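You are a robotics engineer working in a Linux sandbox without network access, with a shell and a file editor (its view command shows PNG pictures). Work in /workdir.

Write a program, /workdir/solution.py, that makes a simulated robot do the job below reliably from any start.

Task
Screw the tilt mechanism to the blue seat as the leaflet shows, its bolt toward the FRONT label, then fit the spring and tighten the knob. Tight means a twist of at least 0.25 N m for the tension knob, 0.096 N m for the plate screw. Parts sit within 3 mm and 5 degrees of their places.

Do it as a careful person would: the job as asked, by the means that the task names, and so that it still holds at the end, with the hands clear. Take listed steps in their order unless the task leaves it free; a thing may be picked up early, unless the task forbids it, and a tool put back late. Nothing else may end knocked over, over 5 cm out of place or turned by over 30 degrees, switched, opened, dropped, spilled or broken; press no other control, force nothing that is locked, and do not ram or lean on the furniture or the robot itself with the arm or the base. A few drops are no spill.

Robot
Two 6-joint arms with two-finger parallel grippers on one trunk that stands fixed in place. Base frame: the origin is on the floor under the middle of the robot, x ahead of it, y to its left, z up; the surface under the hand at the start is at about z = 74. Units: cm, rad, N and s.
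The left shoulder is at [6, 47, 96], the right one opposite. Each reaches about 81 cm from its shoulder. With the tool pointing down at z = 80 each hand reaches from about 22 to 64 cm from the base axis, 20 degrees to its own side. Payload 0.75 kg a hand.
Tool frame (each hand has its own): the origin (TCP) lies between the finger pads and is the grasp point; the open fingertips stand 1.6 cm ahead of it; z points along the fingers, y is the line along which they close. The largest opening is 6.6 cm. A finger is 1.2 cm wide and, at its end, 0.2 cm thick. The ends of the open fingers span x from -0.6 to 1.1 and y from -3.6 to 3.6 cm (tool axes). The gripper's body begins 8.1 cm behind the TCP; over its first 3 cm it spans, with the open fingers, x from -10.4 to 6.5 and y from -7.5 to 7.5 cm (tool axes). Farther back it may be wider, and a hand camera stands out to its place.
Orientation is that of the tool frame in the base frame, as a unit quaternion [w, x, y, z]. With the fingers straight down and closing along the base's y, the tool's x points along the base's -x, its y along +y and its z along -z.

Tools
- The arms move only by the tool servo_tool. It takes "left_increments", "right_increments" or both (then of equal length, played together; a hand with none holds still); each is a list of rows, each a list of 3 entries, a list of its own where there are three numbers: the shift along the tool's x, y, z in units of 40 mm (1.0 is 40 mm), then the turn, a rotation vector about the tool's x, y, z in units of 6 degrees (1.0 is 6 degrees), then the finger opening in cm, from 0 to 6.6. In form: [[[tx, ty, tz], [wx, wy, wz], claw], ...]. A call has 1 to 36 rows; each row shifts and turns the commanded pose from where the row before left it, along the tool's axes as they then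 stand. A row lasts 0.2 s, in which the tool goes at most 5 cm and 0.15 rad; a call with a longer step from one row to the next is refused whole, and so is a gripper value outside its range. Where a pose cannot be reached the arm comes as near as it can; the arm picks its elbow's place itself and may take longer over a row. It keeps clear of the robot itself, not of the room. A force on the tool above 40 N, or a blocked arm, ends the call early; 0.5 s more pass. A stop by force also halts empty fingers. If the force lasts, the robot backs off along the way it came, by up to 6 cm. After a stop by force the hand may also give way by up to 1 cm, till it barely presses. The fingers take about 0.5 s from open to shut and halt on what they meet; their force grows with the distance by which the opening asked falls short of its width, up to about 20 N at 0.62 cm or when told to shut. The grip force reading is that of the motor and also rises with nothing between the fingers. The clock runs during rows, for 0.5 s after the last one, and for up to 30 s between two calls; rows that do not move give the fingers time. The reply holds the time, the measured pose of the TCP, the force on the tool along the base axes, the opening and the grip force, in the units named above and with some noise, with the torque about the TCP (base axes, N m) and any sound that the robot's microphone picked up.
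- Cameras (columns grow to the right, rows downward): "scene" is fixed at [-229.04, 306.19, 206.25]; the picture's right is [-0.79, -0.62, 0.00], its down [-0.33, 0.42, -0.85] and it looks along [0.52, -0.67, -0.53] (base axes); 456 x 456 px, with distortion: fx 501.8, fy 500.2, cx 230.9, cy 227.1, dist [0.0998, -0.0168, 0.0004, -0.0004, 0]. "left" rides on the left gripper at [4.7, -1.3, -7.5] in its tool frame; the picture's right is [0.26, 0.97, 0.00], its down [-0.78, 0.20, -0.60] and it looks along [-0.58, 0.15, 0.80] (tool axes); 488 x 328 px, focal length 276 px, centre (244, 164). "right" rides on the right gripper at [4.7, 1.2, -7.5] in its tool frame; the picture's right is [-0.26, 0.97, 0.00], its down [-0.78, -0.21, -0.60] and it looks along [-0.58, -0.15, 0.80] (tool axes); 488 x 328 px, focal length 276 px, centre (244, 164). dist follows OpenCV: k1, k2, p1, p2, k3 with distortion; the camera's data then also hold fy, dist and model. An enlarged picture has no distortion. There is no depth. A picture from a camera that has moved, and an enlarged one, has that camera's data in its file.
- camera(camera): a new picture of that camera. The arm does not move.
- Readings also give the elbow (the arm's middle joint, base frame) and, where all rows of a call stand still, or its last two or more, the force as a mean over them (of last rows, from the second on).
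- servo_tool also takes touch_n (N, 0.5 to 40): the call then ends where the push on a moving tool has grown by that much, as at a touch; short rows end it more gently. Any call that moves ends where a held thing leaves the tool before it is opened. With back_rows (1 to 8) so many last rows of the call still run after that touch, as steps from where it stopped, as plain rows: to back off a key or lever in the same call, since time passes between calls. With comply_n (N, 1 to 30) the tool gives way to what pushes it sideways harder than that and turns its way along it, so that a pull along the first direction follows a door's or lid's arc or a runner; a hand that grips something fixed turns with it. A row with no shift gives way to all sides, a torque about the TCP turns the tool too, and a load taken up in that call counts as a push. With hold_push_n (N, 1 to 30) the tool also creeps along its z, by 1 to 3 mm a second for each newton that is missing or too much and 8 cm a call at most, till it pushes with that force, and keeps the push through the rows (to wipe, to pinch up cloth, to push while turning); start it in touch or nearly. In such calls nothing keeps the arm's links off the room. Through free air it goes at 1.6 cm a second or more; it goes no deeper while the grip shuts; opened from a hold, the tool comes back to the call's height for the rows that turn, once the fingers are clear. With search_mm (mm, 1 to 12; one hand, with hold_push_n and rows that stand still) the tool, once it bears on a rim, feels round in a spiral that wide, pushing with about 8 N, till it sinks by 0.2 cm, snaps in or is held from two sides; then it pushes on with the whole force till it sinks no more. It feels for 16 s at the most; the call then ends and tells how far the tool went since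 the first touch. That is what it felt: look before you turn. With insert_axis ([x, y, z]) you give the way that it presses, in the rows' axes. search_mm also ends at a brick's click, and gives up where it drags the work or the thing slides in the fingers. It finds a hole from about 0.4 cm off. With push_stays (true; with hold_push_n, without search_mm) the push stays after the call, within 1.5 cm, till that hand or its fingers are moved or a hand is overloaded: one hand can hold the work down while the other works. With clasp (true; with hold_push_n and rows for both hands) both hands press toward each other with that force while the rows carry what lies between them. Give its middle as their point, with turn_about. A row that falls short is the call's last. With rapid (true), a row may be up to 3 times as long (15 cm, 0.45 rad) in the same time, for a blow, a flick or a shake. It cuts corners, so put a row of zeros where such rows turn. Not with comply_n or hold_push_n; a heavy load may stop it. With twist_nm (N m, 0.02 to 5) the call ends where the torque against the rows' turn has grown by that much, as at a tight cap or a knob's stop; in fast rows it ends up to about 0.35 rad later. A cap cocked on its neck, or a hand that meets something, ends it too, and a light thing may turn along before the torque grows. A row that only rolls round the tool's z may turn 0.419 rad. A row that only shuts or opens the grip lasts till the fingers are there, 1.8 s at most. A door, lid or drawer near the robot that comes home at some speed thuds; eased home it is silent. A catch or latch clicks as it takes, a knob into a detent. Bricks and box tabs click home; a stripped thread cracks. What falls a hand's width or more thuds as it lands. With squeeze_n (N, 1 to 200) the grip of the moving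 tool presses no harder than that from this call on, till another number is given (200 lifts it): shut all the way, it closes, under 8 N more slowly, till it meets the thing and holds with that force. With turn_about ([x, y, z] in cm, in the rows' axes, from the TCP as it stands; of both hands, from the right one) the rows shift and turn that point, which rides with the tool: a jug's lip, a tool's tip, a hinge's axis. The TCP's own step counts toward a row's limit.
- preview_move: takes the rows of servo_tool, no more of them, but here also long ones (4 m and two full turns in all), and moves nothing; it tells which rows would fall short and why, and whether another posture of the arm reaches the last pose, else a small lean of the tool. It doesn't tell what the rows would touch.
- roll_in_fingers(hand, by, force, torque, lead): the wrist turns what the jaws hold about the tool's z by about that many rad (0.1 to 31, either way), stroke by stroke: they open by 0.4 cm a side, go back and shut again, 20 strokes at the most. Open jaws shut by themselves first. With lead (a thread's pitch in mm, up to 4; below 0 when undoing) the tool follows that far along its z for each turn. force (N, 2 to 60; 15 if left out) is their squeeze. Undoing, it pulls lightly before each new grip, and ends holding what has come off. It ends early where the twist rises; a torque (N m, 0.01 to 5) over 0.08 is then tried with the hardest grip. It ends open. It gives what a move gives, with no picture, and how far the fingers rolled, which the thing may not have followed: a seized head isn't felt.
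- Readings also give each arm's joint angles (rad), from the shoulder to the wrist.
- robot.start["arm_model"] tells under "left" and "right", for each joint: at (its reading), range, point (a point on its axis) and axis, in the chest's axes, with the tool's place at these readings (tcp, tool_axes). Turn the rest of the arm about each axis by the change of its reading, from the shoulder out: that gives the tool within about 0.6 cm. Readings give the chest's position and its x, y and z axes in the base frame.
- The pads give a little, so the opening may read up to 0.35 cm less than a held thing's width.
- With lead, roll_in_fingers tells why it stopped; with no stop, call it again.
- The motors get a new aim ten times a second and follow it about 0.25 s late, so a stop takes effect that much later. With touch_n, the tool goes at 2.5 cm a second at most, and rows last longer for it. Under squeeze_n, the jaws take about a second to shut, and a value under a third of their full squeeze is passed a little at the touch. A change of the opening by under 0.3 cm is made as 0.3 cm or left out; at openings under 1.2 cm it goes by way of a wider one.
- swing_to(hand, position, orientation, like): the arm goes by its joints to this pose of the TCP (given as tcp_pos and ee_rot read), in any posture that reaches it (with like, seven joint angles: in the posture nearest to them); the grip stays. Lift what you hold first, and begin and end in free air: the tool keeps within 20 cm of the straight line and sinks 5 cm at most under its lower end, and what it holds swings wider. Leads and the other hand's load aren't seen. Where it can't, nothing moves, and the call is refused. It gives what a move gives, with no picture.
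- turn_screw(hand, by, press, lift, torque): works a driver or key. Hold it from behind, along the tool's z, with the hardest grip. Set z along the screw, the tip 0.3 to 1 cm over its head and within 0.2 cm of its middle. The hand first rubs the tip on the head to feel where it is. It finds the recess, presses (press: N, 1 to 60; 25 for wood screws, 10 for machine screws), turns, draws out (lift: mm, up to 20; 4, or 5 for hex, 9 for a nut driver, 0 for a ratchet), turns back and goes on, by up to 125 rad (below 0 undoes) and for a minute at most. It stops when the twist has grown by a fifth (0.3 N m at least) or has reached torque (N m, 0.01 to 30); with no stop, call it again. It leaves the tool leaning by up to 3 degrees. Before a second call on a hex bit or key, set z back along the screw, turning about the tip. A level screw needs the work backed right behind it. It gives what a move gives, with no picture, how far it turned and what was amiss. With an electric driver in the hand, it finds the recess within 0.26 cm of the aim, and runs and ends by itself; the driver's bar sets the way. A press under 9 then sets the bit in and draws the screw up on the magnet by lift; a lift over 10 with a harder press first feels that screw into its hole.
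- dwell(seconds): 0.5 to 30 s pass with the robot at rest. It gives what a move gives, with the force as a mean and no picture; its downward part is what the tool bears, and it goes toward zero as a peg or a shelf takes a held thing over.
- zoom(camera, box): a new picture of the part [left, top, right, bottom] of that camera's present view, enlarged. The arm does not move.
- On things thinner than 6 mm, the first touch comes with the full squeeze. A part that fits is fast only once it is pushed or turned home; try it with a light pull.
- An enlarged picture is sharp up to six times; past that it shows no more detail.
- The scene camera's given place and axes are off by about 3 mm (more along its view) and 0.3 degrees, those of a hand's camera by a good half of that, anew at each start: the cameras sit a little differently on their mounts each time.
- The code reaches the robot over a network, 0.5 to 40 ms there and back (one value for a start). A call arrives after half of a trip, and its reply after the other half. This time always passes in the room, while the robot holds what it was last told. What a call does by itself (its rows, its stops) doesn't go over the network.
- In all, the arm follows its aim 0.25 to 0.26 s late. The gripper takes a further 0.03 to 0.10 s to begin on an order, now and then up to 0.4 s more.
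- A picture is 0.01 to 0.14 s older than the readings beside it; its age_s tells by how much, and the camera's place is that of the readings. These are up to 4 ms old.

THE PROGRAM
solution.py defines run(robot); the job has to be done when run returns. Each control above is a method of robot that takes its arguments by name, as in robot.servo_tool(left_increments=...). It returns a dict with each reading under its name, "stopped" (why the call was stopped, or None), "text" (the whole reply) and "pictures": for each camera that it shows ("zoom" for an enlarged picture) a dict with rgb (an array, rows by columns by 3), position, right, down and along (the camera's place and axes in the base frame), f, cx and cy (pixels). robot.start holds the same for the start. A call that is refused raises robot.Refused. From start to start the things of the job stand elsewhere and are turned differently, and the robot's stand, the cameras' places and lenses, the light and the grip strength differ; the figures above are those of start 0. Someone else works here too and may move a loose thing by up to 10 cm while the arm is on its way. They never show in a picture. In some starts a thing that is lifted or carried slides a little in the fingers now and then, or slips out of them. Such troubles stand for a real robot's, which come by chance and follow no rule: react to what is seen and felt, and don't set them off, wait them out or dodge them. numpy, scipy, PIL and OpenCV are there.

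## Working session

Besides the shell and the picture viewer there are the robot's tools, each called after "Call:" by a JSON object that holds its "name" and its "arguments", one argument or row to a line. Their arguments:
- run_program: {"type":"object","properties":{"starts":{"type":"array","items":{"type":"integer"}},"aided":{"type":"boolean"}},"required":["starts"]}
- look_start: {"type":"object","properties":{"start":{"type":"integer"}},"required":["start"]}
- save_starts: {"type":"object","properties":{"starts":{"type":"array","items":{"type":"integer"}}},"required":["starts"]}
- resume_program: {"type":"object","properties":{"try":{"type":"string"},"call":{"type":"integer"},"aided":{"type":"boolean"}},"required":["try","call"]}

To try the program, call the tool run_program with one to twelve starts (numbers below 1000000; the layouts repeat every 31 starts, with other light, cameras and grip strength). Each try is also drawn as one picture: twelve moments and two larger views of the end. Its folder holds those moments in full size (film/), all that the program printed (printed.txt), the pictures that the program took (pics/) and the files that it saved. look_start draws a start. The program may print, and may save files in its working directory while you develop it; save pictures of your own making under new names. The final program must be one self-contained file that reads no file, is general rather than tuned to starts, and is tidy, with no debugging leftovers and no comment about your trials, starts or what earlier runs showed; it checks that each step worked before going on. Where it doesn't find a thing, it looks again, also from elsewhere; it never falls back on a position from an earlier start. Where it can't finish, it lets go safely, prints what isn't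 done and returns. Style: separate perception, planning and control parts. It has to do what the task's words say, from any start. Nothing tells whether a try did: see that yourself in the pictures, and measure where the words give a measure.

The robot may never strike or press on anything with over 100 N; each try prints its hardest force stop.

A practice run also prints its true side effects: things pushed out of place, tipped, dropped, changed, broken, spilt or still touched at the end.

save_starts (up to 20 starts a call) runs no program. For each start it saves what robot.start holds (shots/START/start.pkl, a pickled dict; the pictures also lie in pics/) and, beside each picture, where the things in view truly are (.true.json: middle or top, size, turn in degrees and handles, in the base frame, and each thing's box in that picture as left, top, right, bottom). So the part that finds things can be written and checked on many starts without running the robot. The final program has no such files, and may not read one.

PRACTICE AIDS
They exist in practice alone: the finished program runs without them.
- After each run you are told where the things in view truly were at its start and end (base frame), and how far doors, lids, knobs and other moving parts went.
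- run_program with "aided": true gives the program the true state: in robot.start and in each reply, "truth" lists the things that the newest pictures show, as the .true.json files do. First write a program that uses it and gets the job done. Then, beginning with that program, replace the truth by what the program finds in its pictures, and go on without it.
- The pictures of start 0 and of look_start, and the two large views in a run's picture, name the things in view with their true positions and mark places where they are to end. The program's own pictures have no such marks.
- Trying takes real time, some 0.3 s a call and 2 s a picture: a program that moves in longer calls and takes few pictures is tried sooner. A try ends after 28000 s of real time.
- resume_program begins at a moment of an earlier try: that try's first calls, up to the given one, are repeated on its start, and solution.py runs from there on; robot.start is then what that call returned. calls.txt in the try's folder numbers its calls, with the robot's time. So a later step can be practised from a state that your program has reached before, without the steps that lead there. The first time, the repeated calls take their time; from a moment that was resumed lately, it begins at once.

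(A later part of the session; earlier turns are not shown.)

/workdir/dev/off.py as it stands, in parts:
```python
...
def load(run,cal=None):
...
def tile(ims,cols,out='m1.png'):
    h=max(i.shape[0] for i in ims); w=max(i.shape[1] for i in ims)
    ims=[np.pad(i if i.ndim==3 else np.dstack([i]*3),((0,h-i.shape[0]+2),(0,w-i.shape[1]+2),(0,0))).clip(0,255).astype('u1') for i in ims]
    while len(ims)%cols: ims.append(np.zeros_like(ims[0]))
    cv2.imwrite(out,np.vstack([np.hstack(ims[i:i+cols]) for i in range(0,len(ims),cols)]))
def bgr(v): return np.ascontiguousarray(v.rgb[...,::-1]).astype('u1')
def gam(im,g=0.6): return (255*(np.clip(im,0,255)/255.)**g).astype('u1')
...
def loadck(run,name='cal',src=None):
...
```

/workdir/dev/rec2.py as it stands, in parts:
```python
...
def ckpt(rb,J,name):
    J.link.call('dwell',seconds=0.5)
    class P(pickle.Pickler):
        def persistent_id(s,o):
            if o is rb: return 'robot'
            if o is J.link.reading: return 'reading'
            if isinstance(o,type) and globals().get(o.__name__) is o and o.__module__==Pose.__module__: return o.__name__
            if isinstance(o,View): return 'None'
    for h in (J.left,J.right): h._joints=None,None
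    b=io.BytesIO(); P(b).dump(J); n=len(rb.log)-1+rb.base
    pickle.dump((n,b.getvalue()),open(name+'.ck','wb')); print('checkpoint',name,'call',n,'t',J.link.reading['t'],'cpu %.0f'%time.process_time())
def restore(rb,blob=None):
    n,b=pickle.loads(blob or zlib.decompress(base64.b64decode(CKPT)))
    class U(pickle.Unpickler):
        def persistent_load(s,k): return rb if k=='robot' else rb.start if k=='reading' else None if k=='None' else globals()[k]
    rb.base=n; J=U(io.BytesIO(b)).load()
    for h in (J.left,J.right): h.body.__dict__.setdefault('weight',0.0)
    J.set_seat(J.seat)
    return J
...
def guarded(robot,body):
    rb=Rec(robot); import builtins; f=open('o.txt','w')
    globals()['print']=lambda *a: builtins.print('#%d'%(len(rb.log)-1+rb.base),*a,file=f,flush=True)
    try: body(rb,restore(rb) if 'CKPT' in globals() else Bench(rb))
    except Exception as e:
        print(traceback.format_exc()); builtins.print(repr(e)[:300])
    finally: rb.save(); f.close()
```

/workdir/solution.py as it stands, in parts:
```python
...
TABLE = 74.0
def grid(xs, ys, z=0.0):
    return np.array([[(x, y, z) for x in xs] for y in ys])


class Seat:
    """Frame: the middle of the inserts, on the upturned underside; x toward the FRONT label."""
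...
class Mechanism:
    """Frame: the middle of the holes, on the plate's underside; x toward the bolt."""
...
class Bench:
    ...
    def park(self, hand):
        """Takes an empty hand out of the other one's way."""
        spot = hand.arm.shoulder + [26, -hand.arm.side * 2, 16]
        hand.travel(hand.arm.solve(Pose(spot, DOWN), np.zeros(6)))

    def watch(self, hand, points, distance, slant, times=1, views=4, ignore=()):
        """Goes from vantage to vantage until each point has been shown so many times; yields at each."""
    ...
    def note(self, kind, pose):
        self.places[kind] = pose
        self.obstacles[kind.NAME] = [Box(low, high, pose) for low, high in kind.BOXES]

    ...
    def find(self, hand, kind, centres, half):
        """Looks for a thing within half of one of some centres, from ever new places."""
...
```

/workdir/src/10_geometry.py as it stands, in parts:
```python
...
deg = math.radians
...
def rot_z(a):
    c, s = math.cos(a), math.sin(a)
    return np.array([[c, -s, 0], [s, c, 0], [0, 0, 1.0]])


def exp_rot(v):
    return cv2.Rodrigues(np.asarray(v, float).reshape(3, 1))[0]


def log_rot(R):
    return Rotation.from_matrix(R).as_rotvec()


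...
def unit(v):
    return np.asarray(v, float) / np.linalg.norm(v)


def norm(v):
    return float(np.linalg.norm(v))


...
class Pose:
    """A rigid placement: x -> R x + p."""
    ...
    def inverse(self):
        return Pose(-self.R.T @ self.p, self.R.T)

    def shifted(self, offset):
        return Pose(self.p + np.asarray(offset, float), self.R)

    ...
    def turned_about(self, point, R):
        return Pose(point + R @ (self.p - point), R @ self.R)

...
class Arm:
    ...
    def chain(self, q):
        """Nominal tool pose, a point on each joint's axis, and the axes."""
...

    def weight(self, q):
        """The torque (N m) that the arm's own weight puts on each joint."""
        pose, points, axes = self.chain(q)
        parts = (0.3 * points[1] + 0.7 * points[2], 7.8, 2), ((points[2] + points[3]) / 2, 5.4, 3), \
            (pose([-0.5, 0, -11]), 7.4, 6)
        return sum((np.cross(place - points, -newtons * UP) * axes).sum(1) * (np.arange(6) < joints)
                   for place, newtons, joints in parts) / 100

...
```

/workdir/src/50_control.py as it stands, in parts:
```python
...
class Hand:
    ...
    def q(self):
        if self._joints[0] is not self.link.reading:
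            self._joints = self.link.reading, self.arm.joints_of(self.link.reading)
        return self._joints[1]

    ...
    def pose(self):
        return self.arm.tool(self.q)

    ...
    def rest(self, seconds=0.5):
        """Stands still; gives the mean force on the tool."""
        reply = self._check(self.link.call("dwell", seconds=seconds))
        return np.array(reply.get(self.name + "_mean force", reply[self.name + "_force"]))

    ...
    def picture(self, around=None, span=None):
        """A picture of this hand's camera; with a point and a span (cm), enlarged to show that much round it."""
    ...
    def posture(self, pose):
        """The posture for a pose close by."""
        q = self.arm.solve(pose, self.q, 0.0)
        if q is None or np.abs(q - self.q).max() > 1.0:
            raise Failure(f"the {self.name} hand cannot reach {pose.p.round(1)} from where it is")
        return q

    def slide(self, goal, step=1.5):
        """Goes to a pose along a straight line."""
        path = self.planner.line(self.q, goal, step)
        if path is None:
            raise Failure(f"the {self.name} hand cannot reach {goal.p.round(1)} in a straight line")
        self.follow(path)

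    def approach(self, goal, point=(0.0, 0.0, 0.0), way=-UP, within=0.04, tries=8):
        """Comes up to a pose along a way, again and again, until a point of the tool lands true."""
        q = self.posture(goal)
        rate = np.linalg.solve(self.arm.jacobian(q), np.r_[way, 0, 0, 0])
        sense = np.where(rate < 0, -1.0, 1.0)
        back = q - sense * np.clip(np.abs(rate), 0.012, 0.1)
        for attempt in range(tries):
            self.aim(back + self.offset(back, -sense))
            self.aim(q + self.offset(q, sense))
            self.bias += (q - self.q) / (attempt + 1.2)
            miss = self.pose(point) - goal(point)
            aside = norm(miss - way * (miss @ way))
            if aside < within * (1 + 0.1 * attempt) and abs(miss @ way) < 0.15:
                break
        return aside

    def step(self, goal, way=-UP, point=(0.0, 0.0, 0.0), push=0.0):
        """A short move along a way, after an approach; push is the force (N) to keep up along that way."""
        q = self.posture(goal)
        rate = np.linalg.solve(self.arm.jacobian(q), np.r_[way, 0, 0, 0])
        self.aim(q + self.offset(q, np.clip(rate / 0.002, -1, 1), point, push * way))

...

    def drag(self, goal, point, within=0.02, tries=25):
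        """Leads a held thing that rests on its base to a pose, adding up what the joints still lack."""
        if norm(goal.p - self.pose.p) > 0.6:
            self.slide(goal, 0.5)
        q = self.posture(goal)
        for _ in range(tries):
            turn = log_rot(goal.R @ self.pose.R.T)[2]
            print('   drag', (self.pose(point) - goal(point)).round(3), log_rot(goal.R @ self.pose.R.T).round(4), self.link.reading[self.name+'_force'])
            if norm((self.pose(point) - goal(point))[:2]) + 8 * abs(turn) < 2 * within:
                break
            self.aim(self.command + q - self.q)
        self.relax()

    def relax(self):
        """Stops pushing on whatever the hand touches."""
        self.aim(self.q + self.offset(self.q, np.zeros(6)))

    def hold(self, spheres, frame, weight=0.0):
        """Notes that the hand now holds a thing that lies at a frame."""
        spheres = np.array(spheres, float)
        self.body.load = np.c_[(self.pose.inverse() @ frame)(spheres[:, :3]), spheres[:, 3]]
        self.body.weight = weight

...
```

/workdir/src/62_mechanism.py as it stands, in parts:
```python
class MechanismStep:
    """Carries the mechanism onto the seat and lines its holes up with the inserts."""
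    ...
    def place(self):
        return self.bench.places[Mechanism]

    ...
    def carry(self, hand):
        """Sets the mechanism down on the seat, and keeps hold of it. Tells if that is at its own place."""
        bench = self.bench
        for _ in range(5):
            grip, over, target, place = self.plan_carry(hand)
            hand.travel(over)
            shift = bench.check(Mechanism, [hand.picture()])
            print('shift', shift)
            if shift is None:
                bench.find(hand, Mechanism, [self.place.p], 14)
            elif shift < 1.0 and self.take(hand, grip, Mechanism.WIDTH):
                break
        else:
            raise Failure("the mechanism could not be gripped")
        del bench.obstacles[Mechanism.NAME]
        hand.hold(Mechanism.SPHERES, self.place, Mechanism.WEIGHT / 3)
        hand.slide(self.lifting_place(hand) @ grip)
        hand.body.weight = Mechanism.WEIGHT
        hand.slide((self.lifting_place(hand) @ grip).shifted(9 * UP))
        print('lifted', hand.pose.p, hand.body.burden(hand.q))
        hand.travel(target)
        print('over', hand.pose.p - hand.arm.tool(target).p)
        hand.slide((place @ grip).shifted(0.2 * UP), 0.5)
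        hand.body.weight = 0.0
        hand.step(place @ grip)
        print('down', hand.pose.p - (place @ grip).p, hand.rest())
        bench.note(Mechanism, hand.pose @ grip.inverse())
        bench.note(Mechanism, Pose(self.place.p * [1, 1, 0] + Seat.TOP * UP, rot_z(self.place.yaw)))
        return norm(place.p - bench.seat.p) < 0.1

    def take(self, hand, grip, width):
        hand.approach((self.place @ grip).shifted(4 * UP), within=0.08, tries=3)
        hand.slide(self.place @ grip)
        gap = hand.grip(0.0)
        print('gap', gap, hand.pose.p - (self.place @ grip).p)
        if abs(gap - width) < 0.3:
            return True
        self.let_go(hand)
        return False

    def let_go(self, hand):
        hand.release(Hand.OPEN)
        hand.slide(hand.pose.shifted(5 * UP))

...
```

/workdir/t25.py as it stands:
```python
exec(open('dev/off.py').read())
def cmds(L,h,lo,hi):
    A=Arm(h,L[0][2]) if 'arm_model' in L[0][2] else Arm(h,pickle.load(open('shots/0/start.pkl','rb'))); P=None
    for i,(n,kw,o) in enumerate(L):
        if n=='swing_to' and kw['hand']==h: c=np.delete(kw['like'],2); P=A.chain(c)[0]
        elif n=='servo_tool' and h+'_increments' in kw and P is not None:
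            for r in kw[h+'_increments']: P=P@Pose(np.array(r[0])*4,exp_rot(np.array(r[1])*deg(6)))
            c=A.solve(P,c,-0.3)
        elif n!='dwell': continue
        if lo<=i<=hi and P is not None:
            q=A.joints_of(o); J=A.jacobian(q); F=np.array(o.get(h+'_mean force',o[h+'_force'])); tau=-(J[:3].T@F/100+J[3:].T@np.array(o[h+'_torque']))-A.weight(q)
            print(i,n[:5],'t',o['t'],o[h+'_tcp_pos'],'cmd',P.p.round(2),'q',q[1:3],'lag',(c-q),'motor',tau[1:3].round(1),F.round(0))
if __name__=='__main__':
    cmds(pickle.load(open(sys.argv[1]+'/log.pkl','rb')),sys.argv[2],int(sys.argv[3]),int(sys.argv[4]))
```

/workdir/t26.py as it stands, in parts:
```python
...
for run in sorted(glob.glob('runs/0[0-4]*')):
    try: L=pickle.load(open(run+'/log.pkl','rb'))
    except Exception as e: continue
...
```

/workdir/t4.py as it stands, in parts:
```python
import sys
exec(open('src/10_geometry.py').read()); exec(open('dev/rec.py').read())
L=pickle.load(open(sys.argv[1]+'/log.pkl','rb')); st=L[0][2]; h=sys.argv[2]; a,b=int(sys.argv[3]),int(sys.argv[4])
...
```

View /workdir/m1.png

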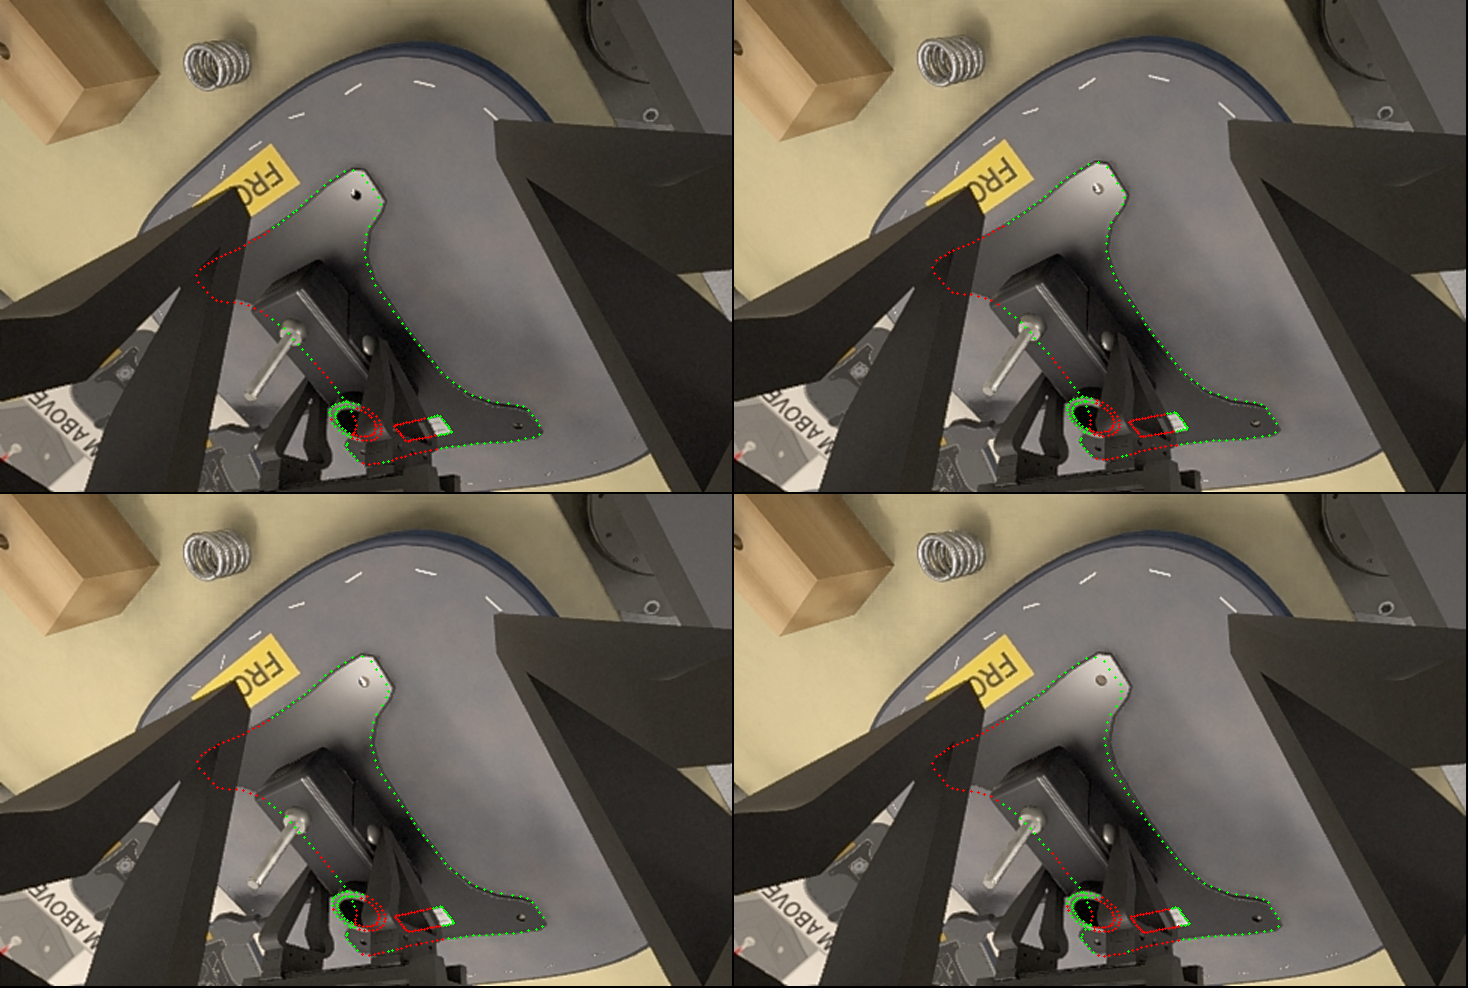

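```bash
cd /workdir; python - <<'E'
s=open('src/50_control.py').read()
a=s.index("    def drag("); b=s.index("    def relax(")
s=s[:a]+s[b:]
s=s.replace("        sense = np.where(rate < 0, -1.0, 1.0)\n","        sense = np.where(rate < -1e-3, -1.0, 1.0)\n")
open('src/50_control.py','w').write(s)
s=open('src/62_mechanism.py').read()
a=s.index("        hand.slide((place @ grip).shifted(0.2"); b=s.index("    def take(self")
s=s[:a]+'''        self.set_down(hand, place, grip)
        return norm(place.p - bench.seat.p) < 0.1

    def set_down(self, hand, place, grip):
        """Lowers the hovering mechanism by the elbow alone, since the shoulder cannot lift it so far out."""
        for tilt in np.arange(0, 0.03, 0.002):
            axis = hand.arm.chain(hand.q)[2][1]
            goal = (place @ grip).turned_about(place.p, exp_rot(tilt * axis))
            print('tilt', tilt, hand.posture(goal)[1] - hand.q[1])
            if hand.posture(goal)[1] > hand.q[1] - 0.0005:
                break
        way = hand.arm.elbow_way(hand.posture(goal))
        origin = grip.inverse().p
        print('approach', hand.approach(goal.shifted(-0.7 * way), origin, way, within=0.025, tries=6), log_rot(hand.pose.R @ goal.R.T))
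        hand.step(goal.shifted(-0.05 * way), way)
        print('low', hand.pose(origin) - goal(origin), log_rot(hand.pose.R @ goal.R.T), hand.rest())
        hand.body.weight = 0.0
        hand.relax()
        print('down', hand.pose(origin) - goal(origin), log_rot(hand.pose.R @ goal.R.T), hand.rest())
        lies = hand.pose @ grip.inverse()
        self.bench.note(Mechanism, Pose([*lies.p[:2], Seat.TOP], rot_z(lies.yaw)))

'''+s[b:]
s=s.replace('''        del bench.obstacles[Mechanism.NAME]
        hand.hold(Mechanism.SPHERES, self.place, Mechanism.WEIGHT / 3)''','''        del bench.obstacles[Mechanism.NAME]
        grip = self.place.inverse() @ hand.pose
        print('grip', grip.p)
        hand.hold(Mechanism.SPHERES, self.place, Mechanism.WEIGHT / 3)''')
open('src/62_mechanism.py','w').write(s)
s=open('src/10_geometry.py').read()
s=s.replace('''    def weight(self, q):''','''    def elbow_way(self, q):
        """The way that the wrist goes when only the elbow bends."""
        _, points, axes = self.chain(q)
        return unit(np.cross(axes[2], points[3] - points[2]))

    def weight(self, q):''')
open('src/10_geometry.py','w').write(s)
E
cat > dev/e33.py <<'E'
def body(rb,J):
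    H=J.left; E=J.right; M=MechanismStep(J); J.park(E)
    J.find(H, Mechanism, [np.array([J.seat.p[0], 40.0, TABLE])], 16); del J.obstacles["unseen on the left"]
    M.carry(H); ckpt(rb,J,'down')
    def holes(E,n):
        for k in range(4):
            p=M.place(Seat.HOLES[k]+[0,0,0.25])
            for _ in J.watch(E,p+grid([-.8,.8],[-.8,.8]),(14,30),(0,deg(35)),n,n):
                v=E.picture(p,3.5); print('hole',k,p,unit(v.pose.p-p),norm(v.pose.p-p),(M.place.p,M.place.yaw))
    holes(E,1)
    M.let_go(H); J.park(E); holes(H,1)
def run(robot): guarded(robot,body)
E
cat > par.sh <<'E'
#!/bin/bash
# par.sh name devfile runs... : embeds several checkpoints, chosen by the clock at the resume
cd /workdir; n=$1; f=$2; shift; shift; cat src/[1-6]*.py dev/rec2.py $f > solution.py
python - $n "$@" >> solution.py <<'P'
import sys,base64,zlib,pickle
d={}
for r in sys.argv[2:]:
    b=open(f'{r}/{sys.argv[1]}.ck','rb').read(); n=pickle.loads(b)[0]; L=pickle.load(open(r+'/log.pkl','rb'))
    first=[l for l in open(r+'/o.txt') if 'checkpoint '+sys.argv[1]+' ' in l][-1].split(); t=float(first[first.index('t')+1])
    d[t]=base64.b64encode(zlib.compress(b)); print(r,'call',n,file=sys.stderr)
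print('CKPT=%r'%d)
P
E
chmod +x par.sh; sed -i 's/zlib.decompress(base64.b64decode(CKPT))/zlib.decompress(base64.b64decode(CKPT if not isinstance(CKPT,dict) else CKPT[min(CKPT,key=lambda t:abs(t-rb.start["t"]))]))/' dev/rec2.py
./par.sh cal dev/e33.py runs/049_start{1,2,4,8}
```

```text
runs/049_start1 call 98
runs/049_start2 call 98
runs/049_start4 call 104
runs/049_start8 call 104
```

Call:
{"name": "resume_program", "arguments": {
  "try": "runs/049_start8",
  "call": 104,
  "aided": true
}}

```text
start 8: the program ran to its end; ended at 227 s after 81 calls; force stops 0; side effects: none; picture: runs/052_start8/film.png
truly, at the start (base frame, cm): blue typist seat middle [41.3, -1.5, 76.9], turned -93.0 degrees; tilt mechanism middle [46.1, 38.0, 78.9], turned -72.0 degrees; tension spring middle [37.7, -23.9, 76.0], turned -92.0 degrees; tension knob middle [37.1, -34.1, 76.4], turned 41.0 degrees; electric cross screwdriver middle [46.6, -41.3, 89.9], turned -93.0 degrees; way bar (green end pushed in: it drives in; red: o middle [46.1, -41.2, 84.8], slid to 0.5 (shut -0.5, open 0.5); cross screwdriver middle [47.0, -32.9, 84.1], turned -93.0 degrees; tool block middle [46.9, -37.0, 77.5], turned -93.0 degrees; screw block middle [26.6, -33.6, 75.0], turned -78.0 degrees; leaflet middle [77.0, 3.8, 87.3], turned -94.0 degrees
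truly, at the end (base frame, cm): blue typist seat middle [41.3, -1.5, 76.9], turned -93.0 degrees; tilt mechanism middle [46.6, -1.9, 84.7], turned -94.0 degrees; tension spring middle [37.7, -23.9, 76.0], turned -92.0 degrees; tension knob middle [37.1, -34.1, 76.4], turned 41.0 degrees; electric cross screwdriver middle [46.6, -41.3, 89.9], turned -93.0 degrees; cross screwdriver middle [47.0, -32.9, 84.1], turned -93.0 degrees; screw block middle [26.6, -33.6, 75.0], turned -78.0 degrees; way bar (green end pushed in: it drives in; red: o middle [46.1, -41.2, 84.8], slid to 0.5 (shut -0.5, open 0.5); tool block middle [46.9, -37.0, 77.5], turned -93.0 degrees
truly, parts that move: way bar (green end pushed in: it drives in; red: o slides from -5 (shut) to 5 (open) mm: 5 at the start, 5 to 5 on the way, 5 at the end
```

Call:
{"name": "resume_program", "arguments": {
  "try": "runs/049_start1",
  "call": 98,
  "aided": true
}}

```text
start 1: the program ran to its end; ended at 215 s after 78 calls; force stops 0; side effects: none; picture: runs/053_start1/film.png
truly, at the start (base frame, cm): blue typist seat middle [60.9, 6.3, 76.9], turned -92.0 degrees; tilt mechanism middle [54.2, 43.3, 78.9], turned -78.0 degrees; tension spring middle [52.6, -24.7, 76.0], turned -123.0 degrees; tension knob middle [51.4, -33.5, 76.4], turned -80.0 degrees; plate screw middle [41.3, -18.5, 76.2], turned -80.0 degrees; plate screw middle [41.9, -21.9, 76.2], turned -80.0 degrees; plate screw middle [42.5, -25.4, 76.2], turned -80.0 degrees; plate screw middle [43.1, -28.8, 76.2], turned -80.0 degrees; screw block middle [42.2, -23.7, 75.0], turned -80.0 degrees; cross screwdriver middle [61.9, -27.0, 84.1], turned -79.0 degrees; electric cross screwdriver middle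 [63.4, -35.3, 89.9], turned -79.0 degrees; way bar (green end pushed in: it drives in; red: o middle [62.9, -35.3, 84.8], slid to 0.5 (shut -0.5, open 0.5); tool block middle [62.7, -31.1, 77.5], turned -79.0 degrees; electric cross screwdriver shaft middle [63.4, -35.2, 79.5], turned to 0.0 degrees (shut 0.0, open 360.0)
truly, at the end (base frame, cm): blue typist seat middle [60.9, 6.4, 76.9], turned -92.0 degrees; tilt mechanism middle [59.6, 11.2, 84.7], turned -91.0 degrees; tension spring middle [52.6, -24.7, 76.0], turned -123.0 degrees; tension knob middle [51.4, -33.5, 76.4], turned -80.0 degrees; plate screw middle [41.3, -18.5, 76.2], turned -80.0 degrees; plate screw middle [41.9, -21.9, 76.2], turned -80.0 degrees; plate screw middle [42.5, -25.4, 76.2], turned -80.0 degrees; plate screw middle [43.1, -28.8, 76.2], turned -80.0 degrees; screw block middle [42.2, -23.7, 75.0], turned -80.0 degrees; cross screwdriver middle [61.9, -27.0, 84.1], turned -79.0 degrees; tool block middle [62.7, -31.1, 77.5], turned -79.0 degrees; electric cross screwdriver middle [63.4, -35.3, 89.9], turned -79.0 degrees; way bar (green end pushed in: it drives in; red: o middle [62.9, -35.3, 84.8], slid to 0.5 (shut -0.5, open 0.5); leaflet middle [92.7, 3.5, 87.3], turned -89.0 degrees
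truly, parts that move: way bar (green end pushed in: it drives in; red: o slides from -5 (shut) to 5 (open) mm: 5 at the start, 5 to 5 on the way, 5 at the end; electric cross screwdriver shaft turns from 0 (shut) to 360 (open) degrees: 0 at the start, 0 to 0 on the way, 0 at the end
```

Call:
{"name": "resume_program", "arguments": {
  "try": "runs/049_start4",
  "call": 104,
  "aided": true
}}

```text
start 4: the program ran to its end; ended at 221 s after 80 calls; force stops 0; side effects: none; picture: runs/054_start4/film.png
truly, at the start (base frame, cm): blue typist seat middle [45.4, 1.0, 76.9], turned -89.0 degrees; tilt mechanism middle [43.5, 37.0, 78.9], turned -83.0 degrees; tension spring middle [40.5, -26.6, 76.0], turned -73.0 degrees; tension knob middle [39.0, -35.8, 76.4], turned -82.0 degrees; electric cross screwdriver middle [50.1, -34.8, 89.9], turned -127.0 degrees; way bar (green end pushed in: it drives in; red: o middle [49.7, -34.5, 84.8], slid to 0.5 (shut -0.5, open 0.5); cross screwdriver middle [55.2, -28.2, 84.1], turned -127.0 degrees; screw block middle [26.7, -27.7, 75.0], turned -78.0 degrees; tool block middle [52.7, -31.5, 77.5], turned -127.0 degrees
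truly, at the end (base frame, cm): blue typist seat middle [45.4, 1.0, 76.9], turned -89.0 degrees; tilt mechanism middle [51.0, 1.6, 84.7], turned -89.0 degrees; tension spring middle [40.5, -26.6, 76.0], turned -73.0 degrees; tension knob middle [39.0, -35.8, 76.4], turned -82.0 degrees; screw block middle [26.7, -27.7, 75.0], turned -78.0 degrees; cross screwdriver middle [55.2, -28.2, 84.1], turned -127.0 degrees; electric cross screwdriver middle [50.1, -34.8, 89.9], turned -127.0 degrees; tool block middle [52.7, -31.5, 77.5], turned -127.0 degrees; leaflet middle [76.6, 5.3, 87.3], turned -92.0 degrees
truly, parts that move: way bar (green end pushed in: it drives in; red: o slides from -5 (shut) to 5 (open) mm: 5 at the start, 5 to 5 on the way, 5 at the end
```

```bash
cd /workdir; for d in runs/05[234]*; do echo $d; cut -c1-110 $d/o.txt | grep -v '^    \|^  File' | head -40; done
```

```text
runs/052_start8
#131 shift 0.05338778471511637
#137 gap 5.59 [-0.014 -0.067 -0.062]
#137 grip [ 0.359 -0.034  2.538]
#139 lifted [39.821 36.766 85.56 ] [0.794]
#141 over [ 0.182 -0.073  0.111]
#141 tilt 0.0 0.03801844101002738
#153 approach 0.04360591851656323 [ 0.003  0.002 -0.004]
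#155 low [ 0.083 -0.14   0.027] [-0.002 -0.001 -0.004] [ 6.73 -8.05 -8.98]
#157 down [ 0.064 -0.103  0.039] [-0.004 -0.002 -0.003] [-0.08 -1.04 -5.13]
#158 checkpoint down call 158 t 198.3 cpu 8
#164 hole 2 [34.721  9.467 80.05 ] [-0.197 -0.378  0.905] 29.627762443982466 (array([41.621, -1.437, 79.8  ]),
#167 hole 3 [ 33.545 -11.5    80.05 ] [-0.231  0.083  0.97 ] 24.936905221966054 (array([41.621, -1.437, 79.8  
#176 hole 0 [ 48.521 -12.341  80.05 ] [0.13  0.47  0.873] 26.962249868602104 (array([41.621, -1.437, 79.8  ]),
#179 hole 1 [49.698  8.626 80.05 ] [0.146 0.007 0.989] 22.370463738274303 (array([41.621, -1.437, 79.8  ]), -1
#182 hole 2 [34.721  9.467 80.05 ] [ 0.3   -0.232  0.925] 20.3760659700868 (array([41.621, -1.437, 79.8  ]), -
#185 hole 3 [ 33.545 -11.5    80.05 ] [0.004 0.16  0.987] 21.88343436281728 (array([41.621, -1.437, 79.8  ]), 
#185 real 91 s, 82 calls
runs/053_start1
#122 shift 0.07916125125135866
#126 gap 5.58 [-0.027 -0.132  0.054]
#126 grip [ 0.423 -0.055  2.654]
#128 lifted [40.883 42.928 85.613] [0.815]
#130 over [ 0.09  -0.191  0.074]
#130 tilt 0.0 0.029012641309301257
#142 approach 0.0488164440308232 [0.002 0.01  0.003]
#144 low [ 0.062 -0.033  0.009] [-0.01   0.002  0.007] [14.95 -7.05 -6.54]
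#146 down [0.031 0.007 0.015] [-0.007  0.001  0.009] [ 9.79 -5.85 -4.45]
#147 checkpoint down call 147 t 183.4 cpu 8
#152 hole 0 [62.188  0.697 80.05 ] [-0.398 -0.423  0.814] 25.55807301291171 (array([54.869, 11.323, 79.8  ]), 
#155 hole 2 [47.549 21.95  80.05 ] [-0.155 -0.612  0.776] 29.458046597456516 (array([54.869, 11.323, 79.8  ]),
#158 hole 3 [47.19   0.953 80.05 ] [-0.214  0.122  0.969] 17.320003991433254 (array([54.869, 11.323, 79.8  ]),
#167 hole 0 [62.188  0.697 80.05 ] [-0.039  0.483  0.875] 21.923522283983438 (array([54.869, 11.323, 79.8  ]),
#170 hole 1 [62.547 21.694 80.05 ] [0.102 0.038 0.994] 19.195258801906736 (array([54.869, 11.323, 79.8  ]), -1
#173 hole 2 [47.549 21.95  80.05 ] [ 0.273 -0.361  0.892] 21.207334265199627 (array([54.869, 11.323, 79.8  ]),
#176 hole 3 [47.19   0.953 80.05 ] [0.113 0.033 0.993] 21.350599420711855 (array([54.869, 11.323, 79.8  ]), -1
#176 real 100 s, 79 calls
runs/054_start4
#129 shift 0.09199332176642656
#135 gap 5.57 [-0.053  0.001 -0.073]
#135 grip [ 0.292 -0.052  2.527]
#137 lifted [38.799 36.013 85.54 ] [0.789]
#139 over [ 0.011 -0.001  0.148]
#139 tilt 0.0 0.04110971350524417
#151 approach 0.4091799305418113 [0.004 0.003 0.007]
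#153 low [0.387 0.141 0.005] [-0.005 -0.     0.008] [11.08 -8.61 -7.58]
#155 down [0.366 0.176 0.008] [-0.004 -0.003  0.012] [ 3.32 -4.25 -4.88]
#156 checkpoint down call 156 t 188.7 cpu 7
#160 hole 2 [38.459 11.614 80.05 ] [-0.314 -0.26   0.913] 29.498891866244243 (array([46.205,  1.295, 79.8  ]),
#164 hole 3 [38.956 -9.38  80.05 ] [-0.052  0.085  0.995] 16.52265910699564 (array([46.205,  1.295, 79.8  ]), 
#174 hole 0 [53.951 -9.025 80.05 ] [0.097 0.443 0.891] 26.721716207672543 (array([46.205,  1.295, 79.8  ]), -1
#177 hole 1 [53.454 11.969 80.05 ] [0.251 0.066 0.966] 21.812132290724062 (array([46.205,  1.295, 79.8  ]), -1
#180 hole 2 [38.459 11.614 80.05 ] [0.195 0.347 0.917] 16.167003272624363 (array([46.205,  1.295, 79.8  ]), -1
#184 hole 3 [38.956 -9.38  80.05 ] [0.034 0.581 0.813] 19.031317633266628 (array([46.205,  1.295, 79.8  ]), -1
#184 real 106 s, 81 calls
```

```bash
cd /workdir; python t25.py runs/054_start4 left 35 51 | cut -c1-170;  python t25.py runs/052_start8 left 37 53 | cut -c1-170; cat > t24.py <<'E'
exec(open('dev/off.py').read())
ims=[]
for r in ('052_start8','053_start1','054_start4'):
    J,V,L=loadck('runs/'+r,'cal','runs/049'+r[3:])
    ims+=[cv2.resize(gam(bgr(v),0.8)[:,80:408],None,fx=.7,fy=.7,interpolation=cv2.INTER_AREA) for i,v in V.items() if L[i][0]=='zoom'][:6]
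tile(ims,6)
E
python t24.py
```

```text
35 servo t 174.8 [45.83, 1.11, 85.37] cmd [46.58  0.07 87.97] q [0.815 1.061] lag [ 0.002 -0.016 -0.046  0.006  0.004  0.003] motor [-14.7  -8.8] [ -6.   6. -10.]
36 swing t 175.5 [46.9, 1.4, 83.67] cmd [47.74  0.54 86.29] q [0.868 1.015] lag [-0.001 -0.021 -0.036  0.01   0.    -0.005] motor [-14.2  -8.2] [-6.  5. -9.]
37 swing t 176.3 [45.79, 0.86, 82.82] cmd [46.55 -0.26 88.53] q [0.867 1.05 ] lag [ 0.003 -0.086 -0.009  0.012 -0.011  0.   ] motor [-14.6  -4.5] [  8.  -8. -13.]
38 swing t 177.1 [47.09, 1.43, 83.84] cmd [47.89  0.62 86.71] q [0.867 1.01 ] lag [-0.    -0.029 -0.03   0.006 -0.002 -0.002] motor [-14.9  -8.5] [ -5.   6. -10.]
39 swing t 177.9 [46.13, 1.11, 82.65] cmd [46.69 -0.17 88.95] q [0.867 1.054] lag [ 0.006 -0.095 -0.01   0.014 -0.003  0.002] motor [-12.8  -2.9] [ 11.  -9. -11.]
40 swing t 178.7 [46.91, 1.32, 83.81] cmd [47.81  0.55 87.01] q [0.867 1.011] lag [-0.002 -0.034 -0.031  0.006 -0.    -0.001] motor [-15.   -8.2] [ -4.   4. -10.]
41 swing t 179.5 [45.67, 0.81, 82.81] cmd [46.59 -0.23 89.25] q [0.867 1.047] lag [-0.001 -0.1   -0.004  0.017 -0.012 -0.006] motor [-14.9  -4.1] [ 10. -10. -14.]
42 swing t 180.2 [47.15, 1.54, 83.87] cmd [47.89  0.6  87.17] q [0.868 1.007] lag [ 0.002 -0.038 -0.026  0.006 -0.007  0.002] motor [-15.1  -8.2] [ -4.   4. -10.]
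43 swing t 181.1 [45.69, 0.86, 82.89] cmd [46.67 -0.17 89.4 ] q [0.866 1.045] lag [-0.002 -0.102 -0.     0.02  -0.019 -0.017] motor [-15.3  -4.1] [ 11. -10. -15.]
44 swing t 181.8 [47.12, 1.56, 83.82] cmd [47.96  0.63 87.28] q [0.867 1.011] lag [ 0.002 -0.039 -0.028  0.005 -0.007 -0.001] motor [-14.8  -8.1] [ -4.   4. -10.]
45 swing t 182.6 [45.79, 0.91, 82.91] cmd [46.73 -0.14 89.51] q [0.867 1.045] lag [-0.    -0.105  0.002  0.016 -0.021 -0.01 ] motor [-15.  -4.] [ 11. -10. -15.]
46 swing t 183.4 [47.14, 1.61, 83.62] cmd [47.99  0.64 87.36] q [0.866 1.019] lag [ 0.    -0.04  -0.034  0.009  0.003  0.001] motor [-15.3  -8. ] [ -2.   3. -11.]
47 swing t 184.2 [46.18, 1.25, 82.65] cmd [46.76 -0.13 89.58] q [0.865 1.058] lag [ 0.007 -0.106 -0.009  0.016 -0.004 -0.004] motor [-10.9  -1.5] [13. -9. -8.]
48 swing t 184.9 [46.18, 1.27, 82.66] cmd [46.59  0.21 87.43] q [0.859 1.072] lag [ 0.006 -0.075 -0.002  0.011 -0.009 -0.003] motor [-10.   -1.5] [11. -9. -6.]
49 dwell t 185.9 [46.18, 1.28, 82.66] cmd [46.59  0.21 87.43] q [0.858 1.075] lag [ 0.006 -0.074 -0.005  0.011 -0.006 -0.003] motor [-11.  -2.] [11. -9. -8.]
50 swing t 186.7 [46.16, 1.3, 82.66] cmd [46.77  0.97 85.48] q [0.855 1.079] lag [-0.002 -0.044 -0.005 -0.003 -0.    -0.008] motor [-8.7 -1.8] [ 7. -6. -3.]
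51 dwell t 187.7 [46.11, 1.37, 82.68] cmd [46.77  0.97 85.48] q [0.853 1.083] lag [-0.002 -0.041 -0.009 -0.001  0.001 -0.007] motor [-9.9 -3. ] [ 3. -4. -5.]
37 servo t 184.2 [41.37, -1.92, 85.16] cmd [42.01 -3.04 87.81] q [0.799 1.091] lag [ 0.004 -0.021 -0.039  0.002 -0.003  0.007] motor [-13.9  -8.2] [-5.  6. -8.]
38 swing t 185.0 [42.77, -2.22, 86.7] cmd [43.5  -3.17 90.97] q [0.803 1.037] lag [ 0.    -0.053 -0.025  0.01  -0.01  -0.003] motor [-15.5  -8.2] [ -1.   2. -12.]
39 swing t 185.8 [41.01, -2.26, 82.87] cmd [41.5  -2.99 84.99] q [0.845 1.084] lag [-0.001 -0.028 -0.007  0.018 -0.015 -0.01 ] motor [-13.1  -6. ] [-1. -1. -8.]
40 swing t 186.6 [42.74, -1.66, 83.89] cmd [43.73 -3.02 91.21] q [0.844 1.046] lag [ 0.001 -0.1   -0.03   0.011 -0.003 -0.009] motor [-16.7  -6.7] [  5.  -5. -16.]
41 swing t 187.4 [41.22, -2.09, 82.66] cmd [41.75 -2.86 85.23] q [0.844 1.093] lag [-0.001 -0.033 -0.013  0.014 -0.006 -0.004] motor [-13.3  -5.6] [ 2. -2. -9.]
42 swing t 188.2 [42.73, -1.66, 83.86] cmd [43.75 -3.   91.44] q [0.844 1.049] lag [ 0.002 -0.103 -0.034  0.002  0.002 -0.   ] motor [-16.5  -6.4] [  5.  -5. -16.]
43 swing t 189.0 [41.23, -2.02, 82.65] cmd [41.78 -2.86 85.45] q [0.843 1.093] lag [-0.002 -0.036 -0.015  0.018 -0.006 -0.009] motor [-13.7  -6. ] [  2.  -2. -10.]
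44 swing t 189.8 [42.81, -1.7, 84.25] cmd [43.77 -3.01 91.6 ] q [0.843 1.037] lag [ 0.003 -0.104 -0.024  0.005 -0.01   0.001] motor [-16.3  -6.1] [  6.  -6. -15.]
45 swing t 190.6 [41.25, -2.1, 82.86] cmd [41.8  -2.89 85.61] q [0.843 1.087] lag [-0.001 -0.037 -0.01   0.016 -0.01  -0.008] motor [-12.8  -5.4] [ 1. -2. -8.]
46 swing t 191.4 [42.78, -1.74, 84.23] cmd [43.78 -3.01 91.67] q [0.843 1.038] lag [ 0.    -0.105 -0.025  0.008 -0.007 -0.004] motor [-16.   -6.1] [  6.  -5. -15.]
47 swing t 192.2 [41.22, -2.03, 82.68] cmd [41.82 -2.89 85.67] q [0.843 1.093] lag [-0.002 -0.038 -0.016  0.016 -0.005 -0.006] motor [-14.   -5.9] [  2.  -3. -11.]
48 swing t 192.9 [42.82, -1.73, 84.25] cmd [43.79 -3.01 91.76] q [0.843 1.038] lag [ 0.002 -0.106 -0.026  0.004 -0.007 -0.004] motor [-16.7  -6.6] [  6.  -4. -16.]
49 swing t 193.7 [41.28, -2.1, 82.93] cmd [41.83 -2.9  85.76] q [0.842 1.086] lag [-0.001 -0.039 -0.009  0.016 -0.011 -0.004] motor [-13.   -5.5] [ 2. -2. -9.]
50 swing t 194.5 [41.23, -2.07, 82.51] cmd [42.02 -2.85 86.87] q [0.842 1.103] lag [-0.004 -0.067 -0.004  0.015 -0.01  -0.003] motor [-12.3  -3.7] [ 6. -7. -9.]
51 dwell t 195.5 [41.22, -2.06, 82.51] cmd [42.02 -2.85 86.87] q [0.841 1.104] lag [-0.004 -0.067 -0.005  0.013 -0.01  -0.002] motor [-12.1  -3.2] [ 7. -8. -9.]
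52 swing t 196.2 [41.21, -2.02, 82.52] cmd [41.9  -2.37 84.99] q [0.839 1.108] lag [-0.004 -0.035 -0.011 -0.005  0.002 -0.002] motor [-10.   -3.9] [-1. -2. -4.]
53 dwell t 197.3 [41.19, -1.97, 82.54] cmd [41.9  -2.37 84.99] q [0.838 1.108] lag [-0.004 -0.034 -0.011 -0.002 -0.    -0.004] motor [-10.7  -4.5] [-0. -1. -5.]
```

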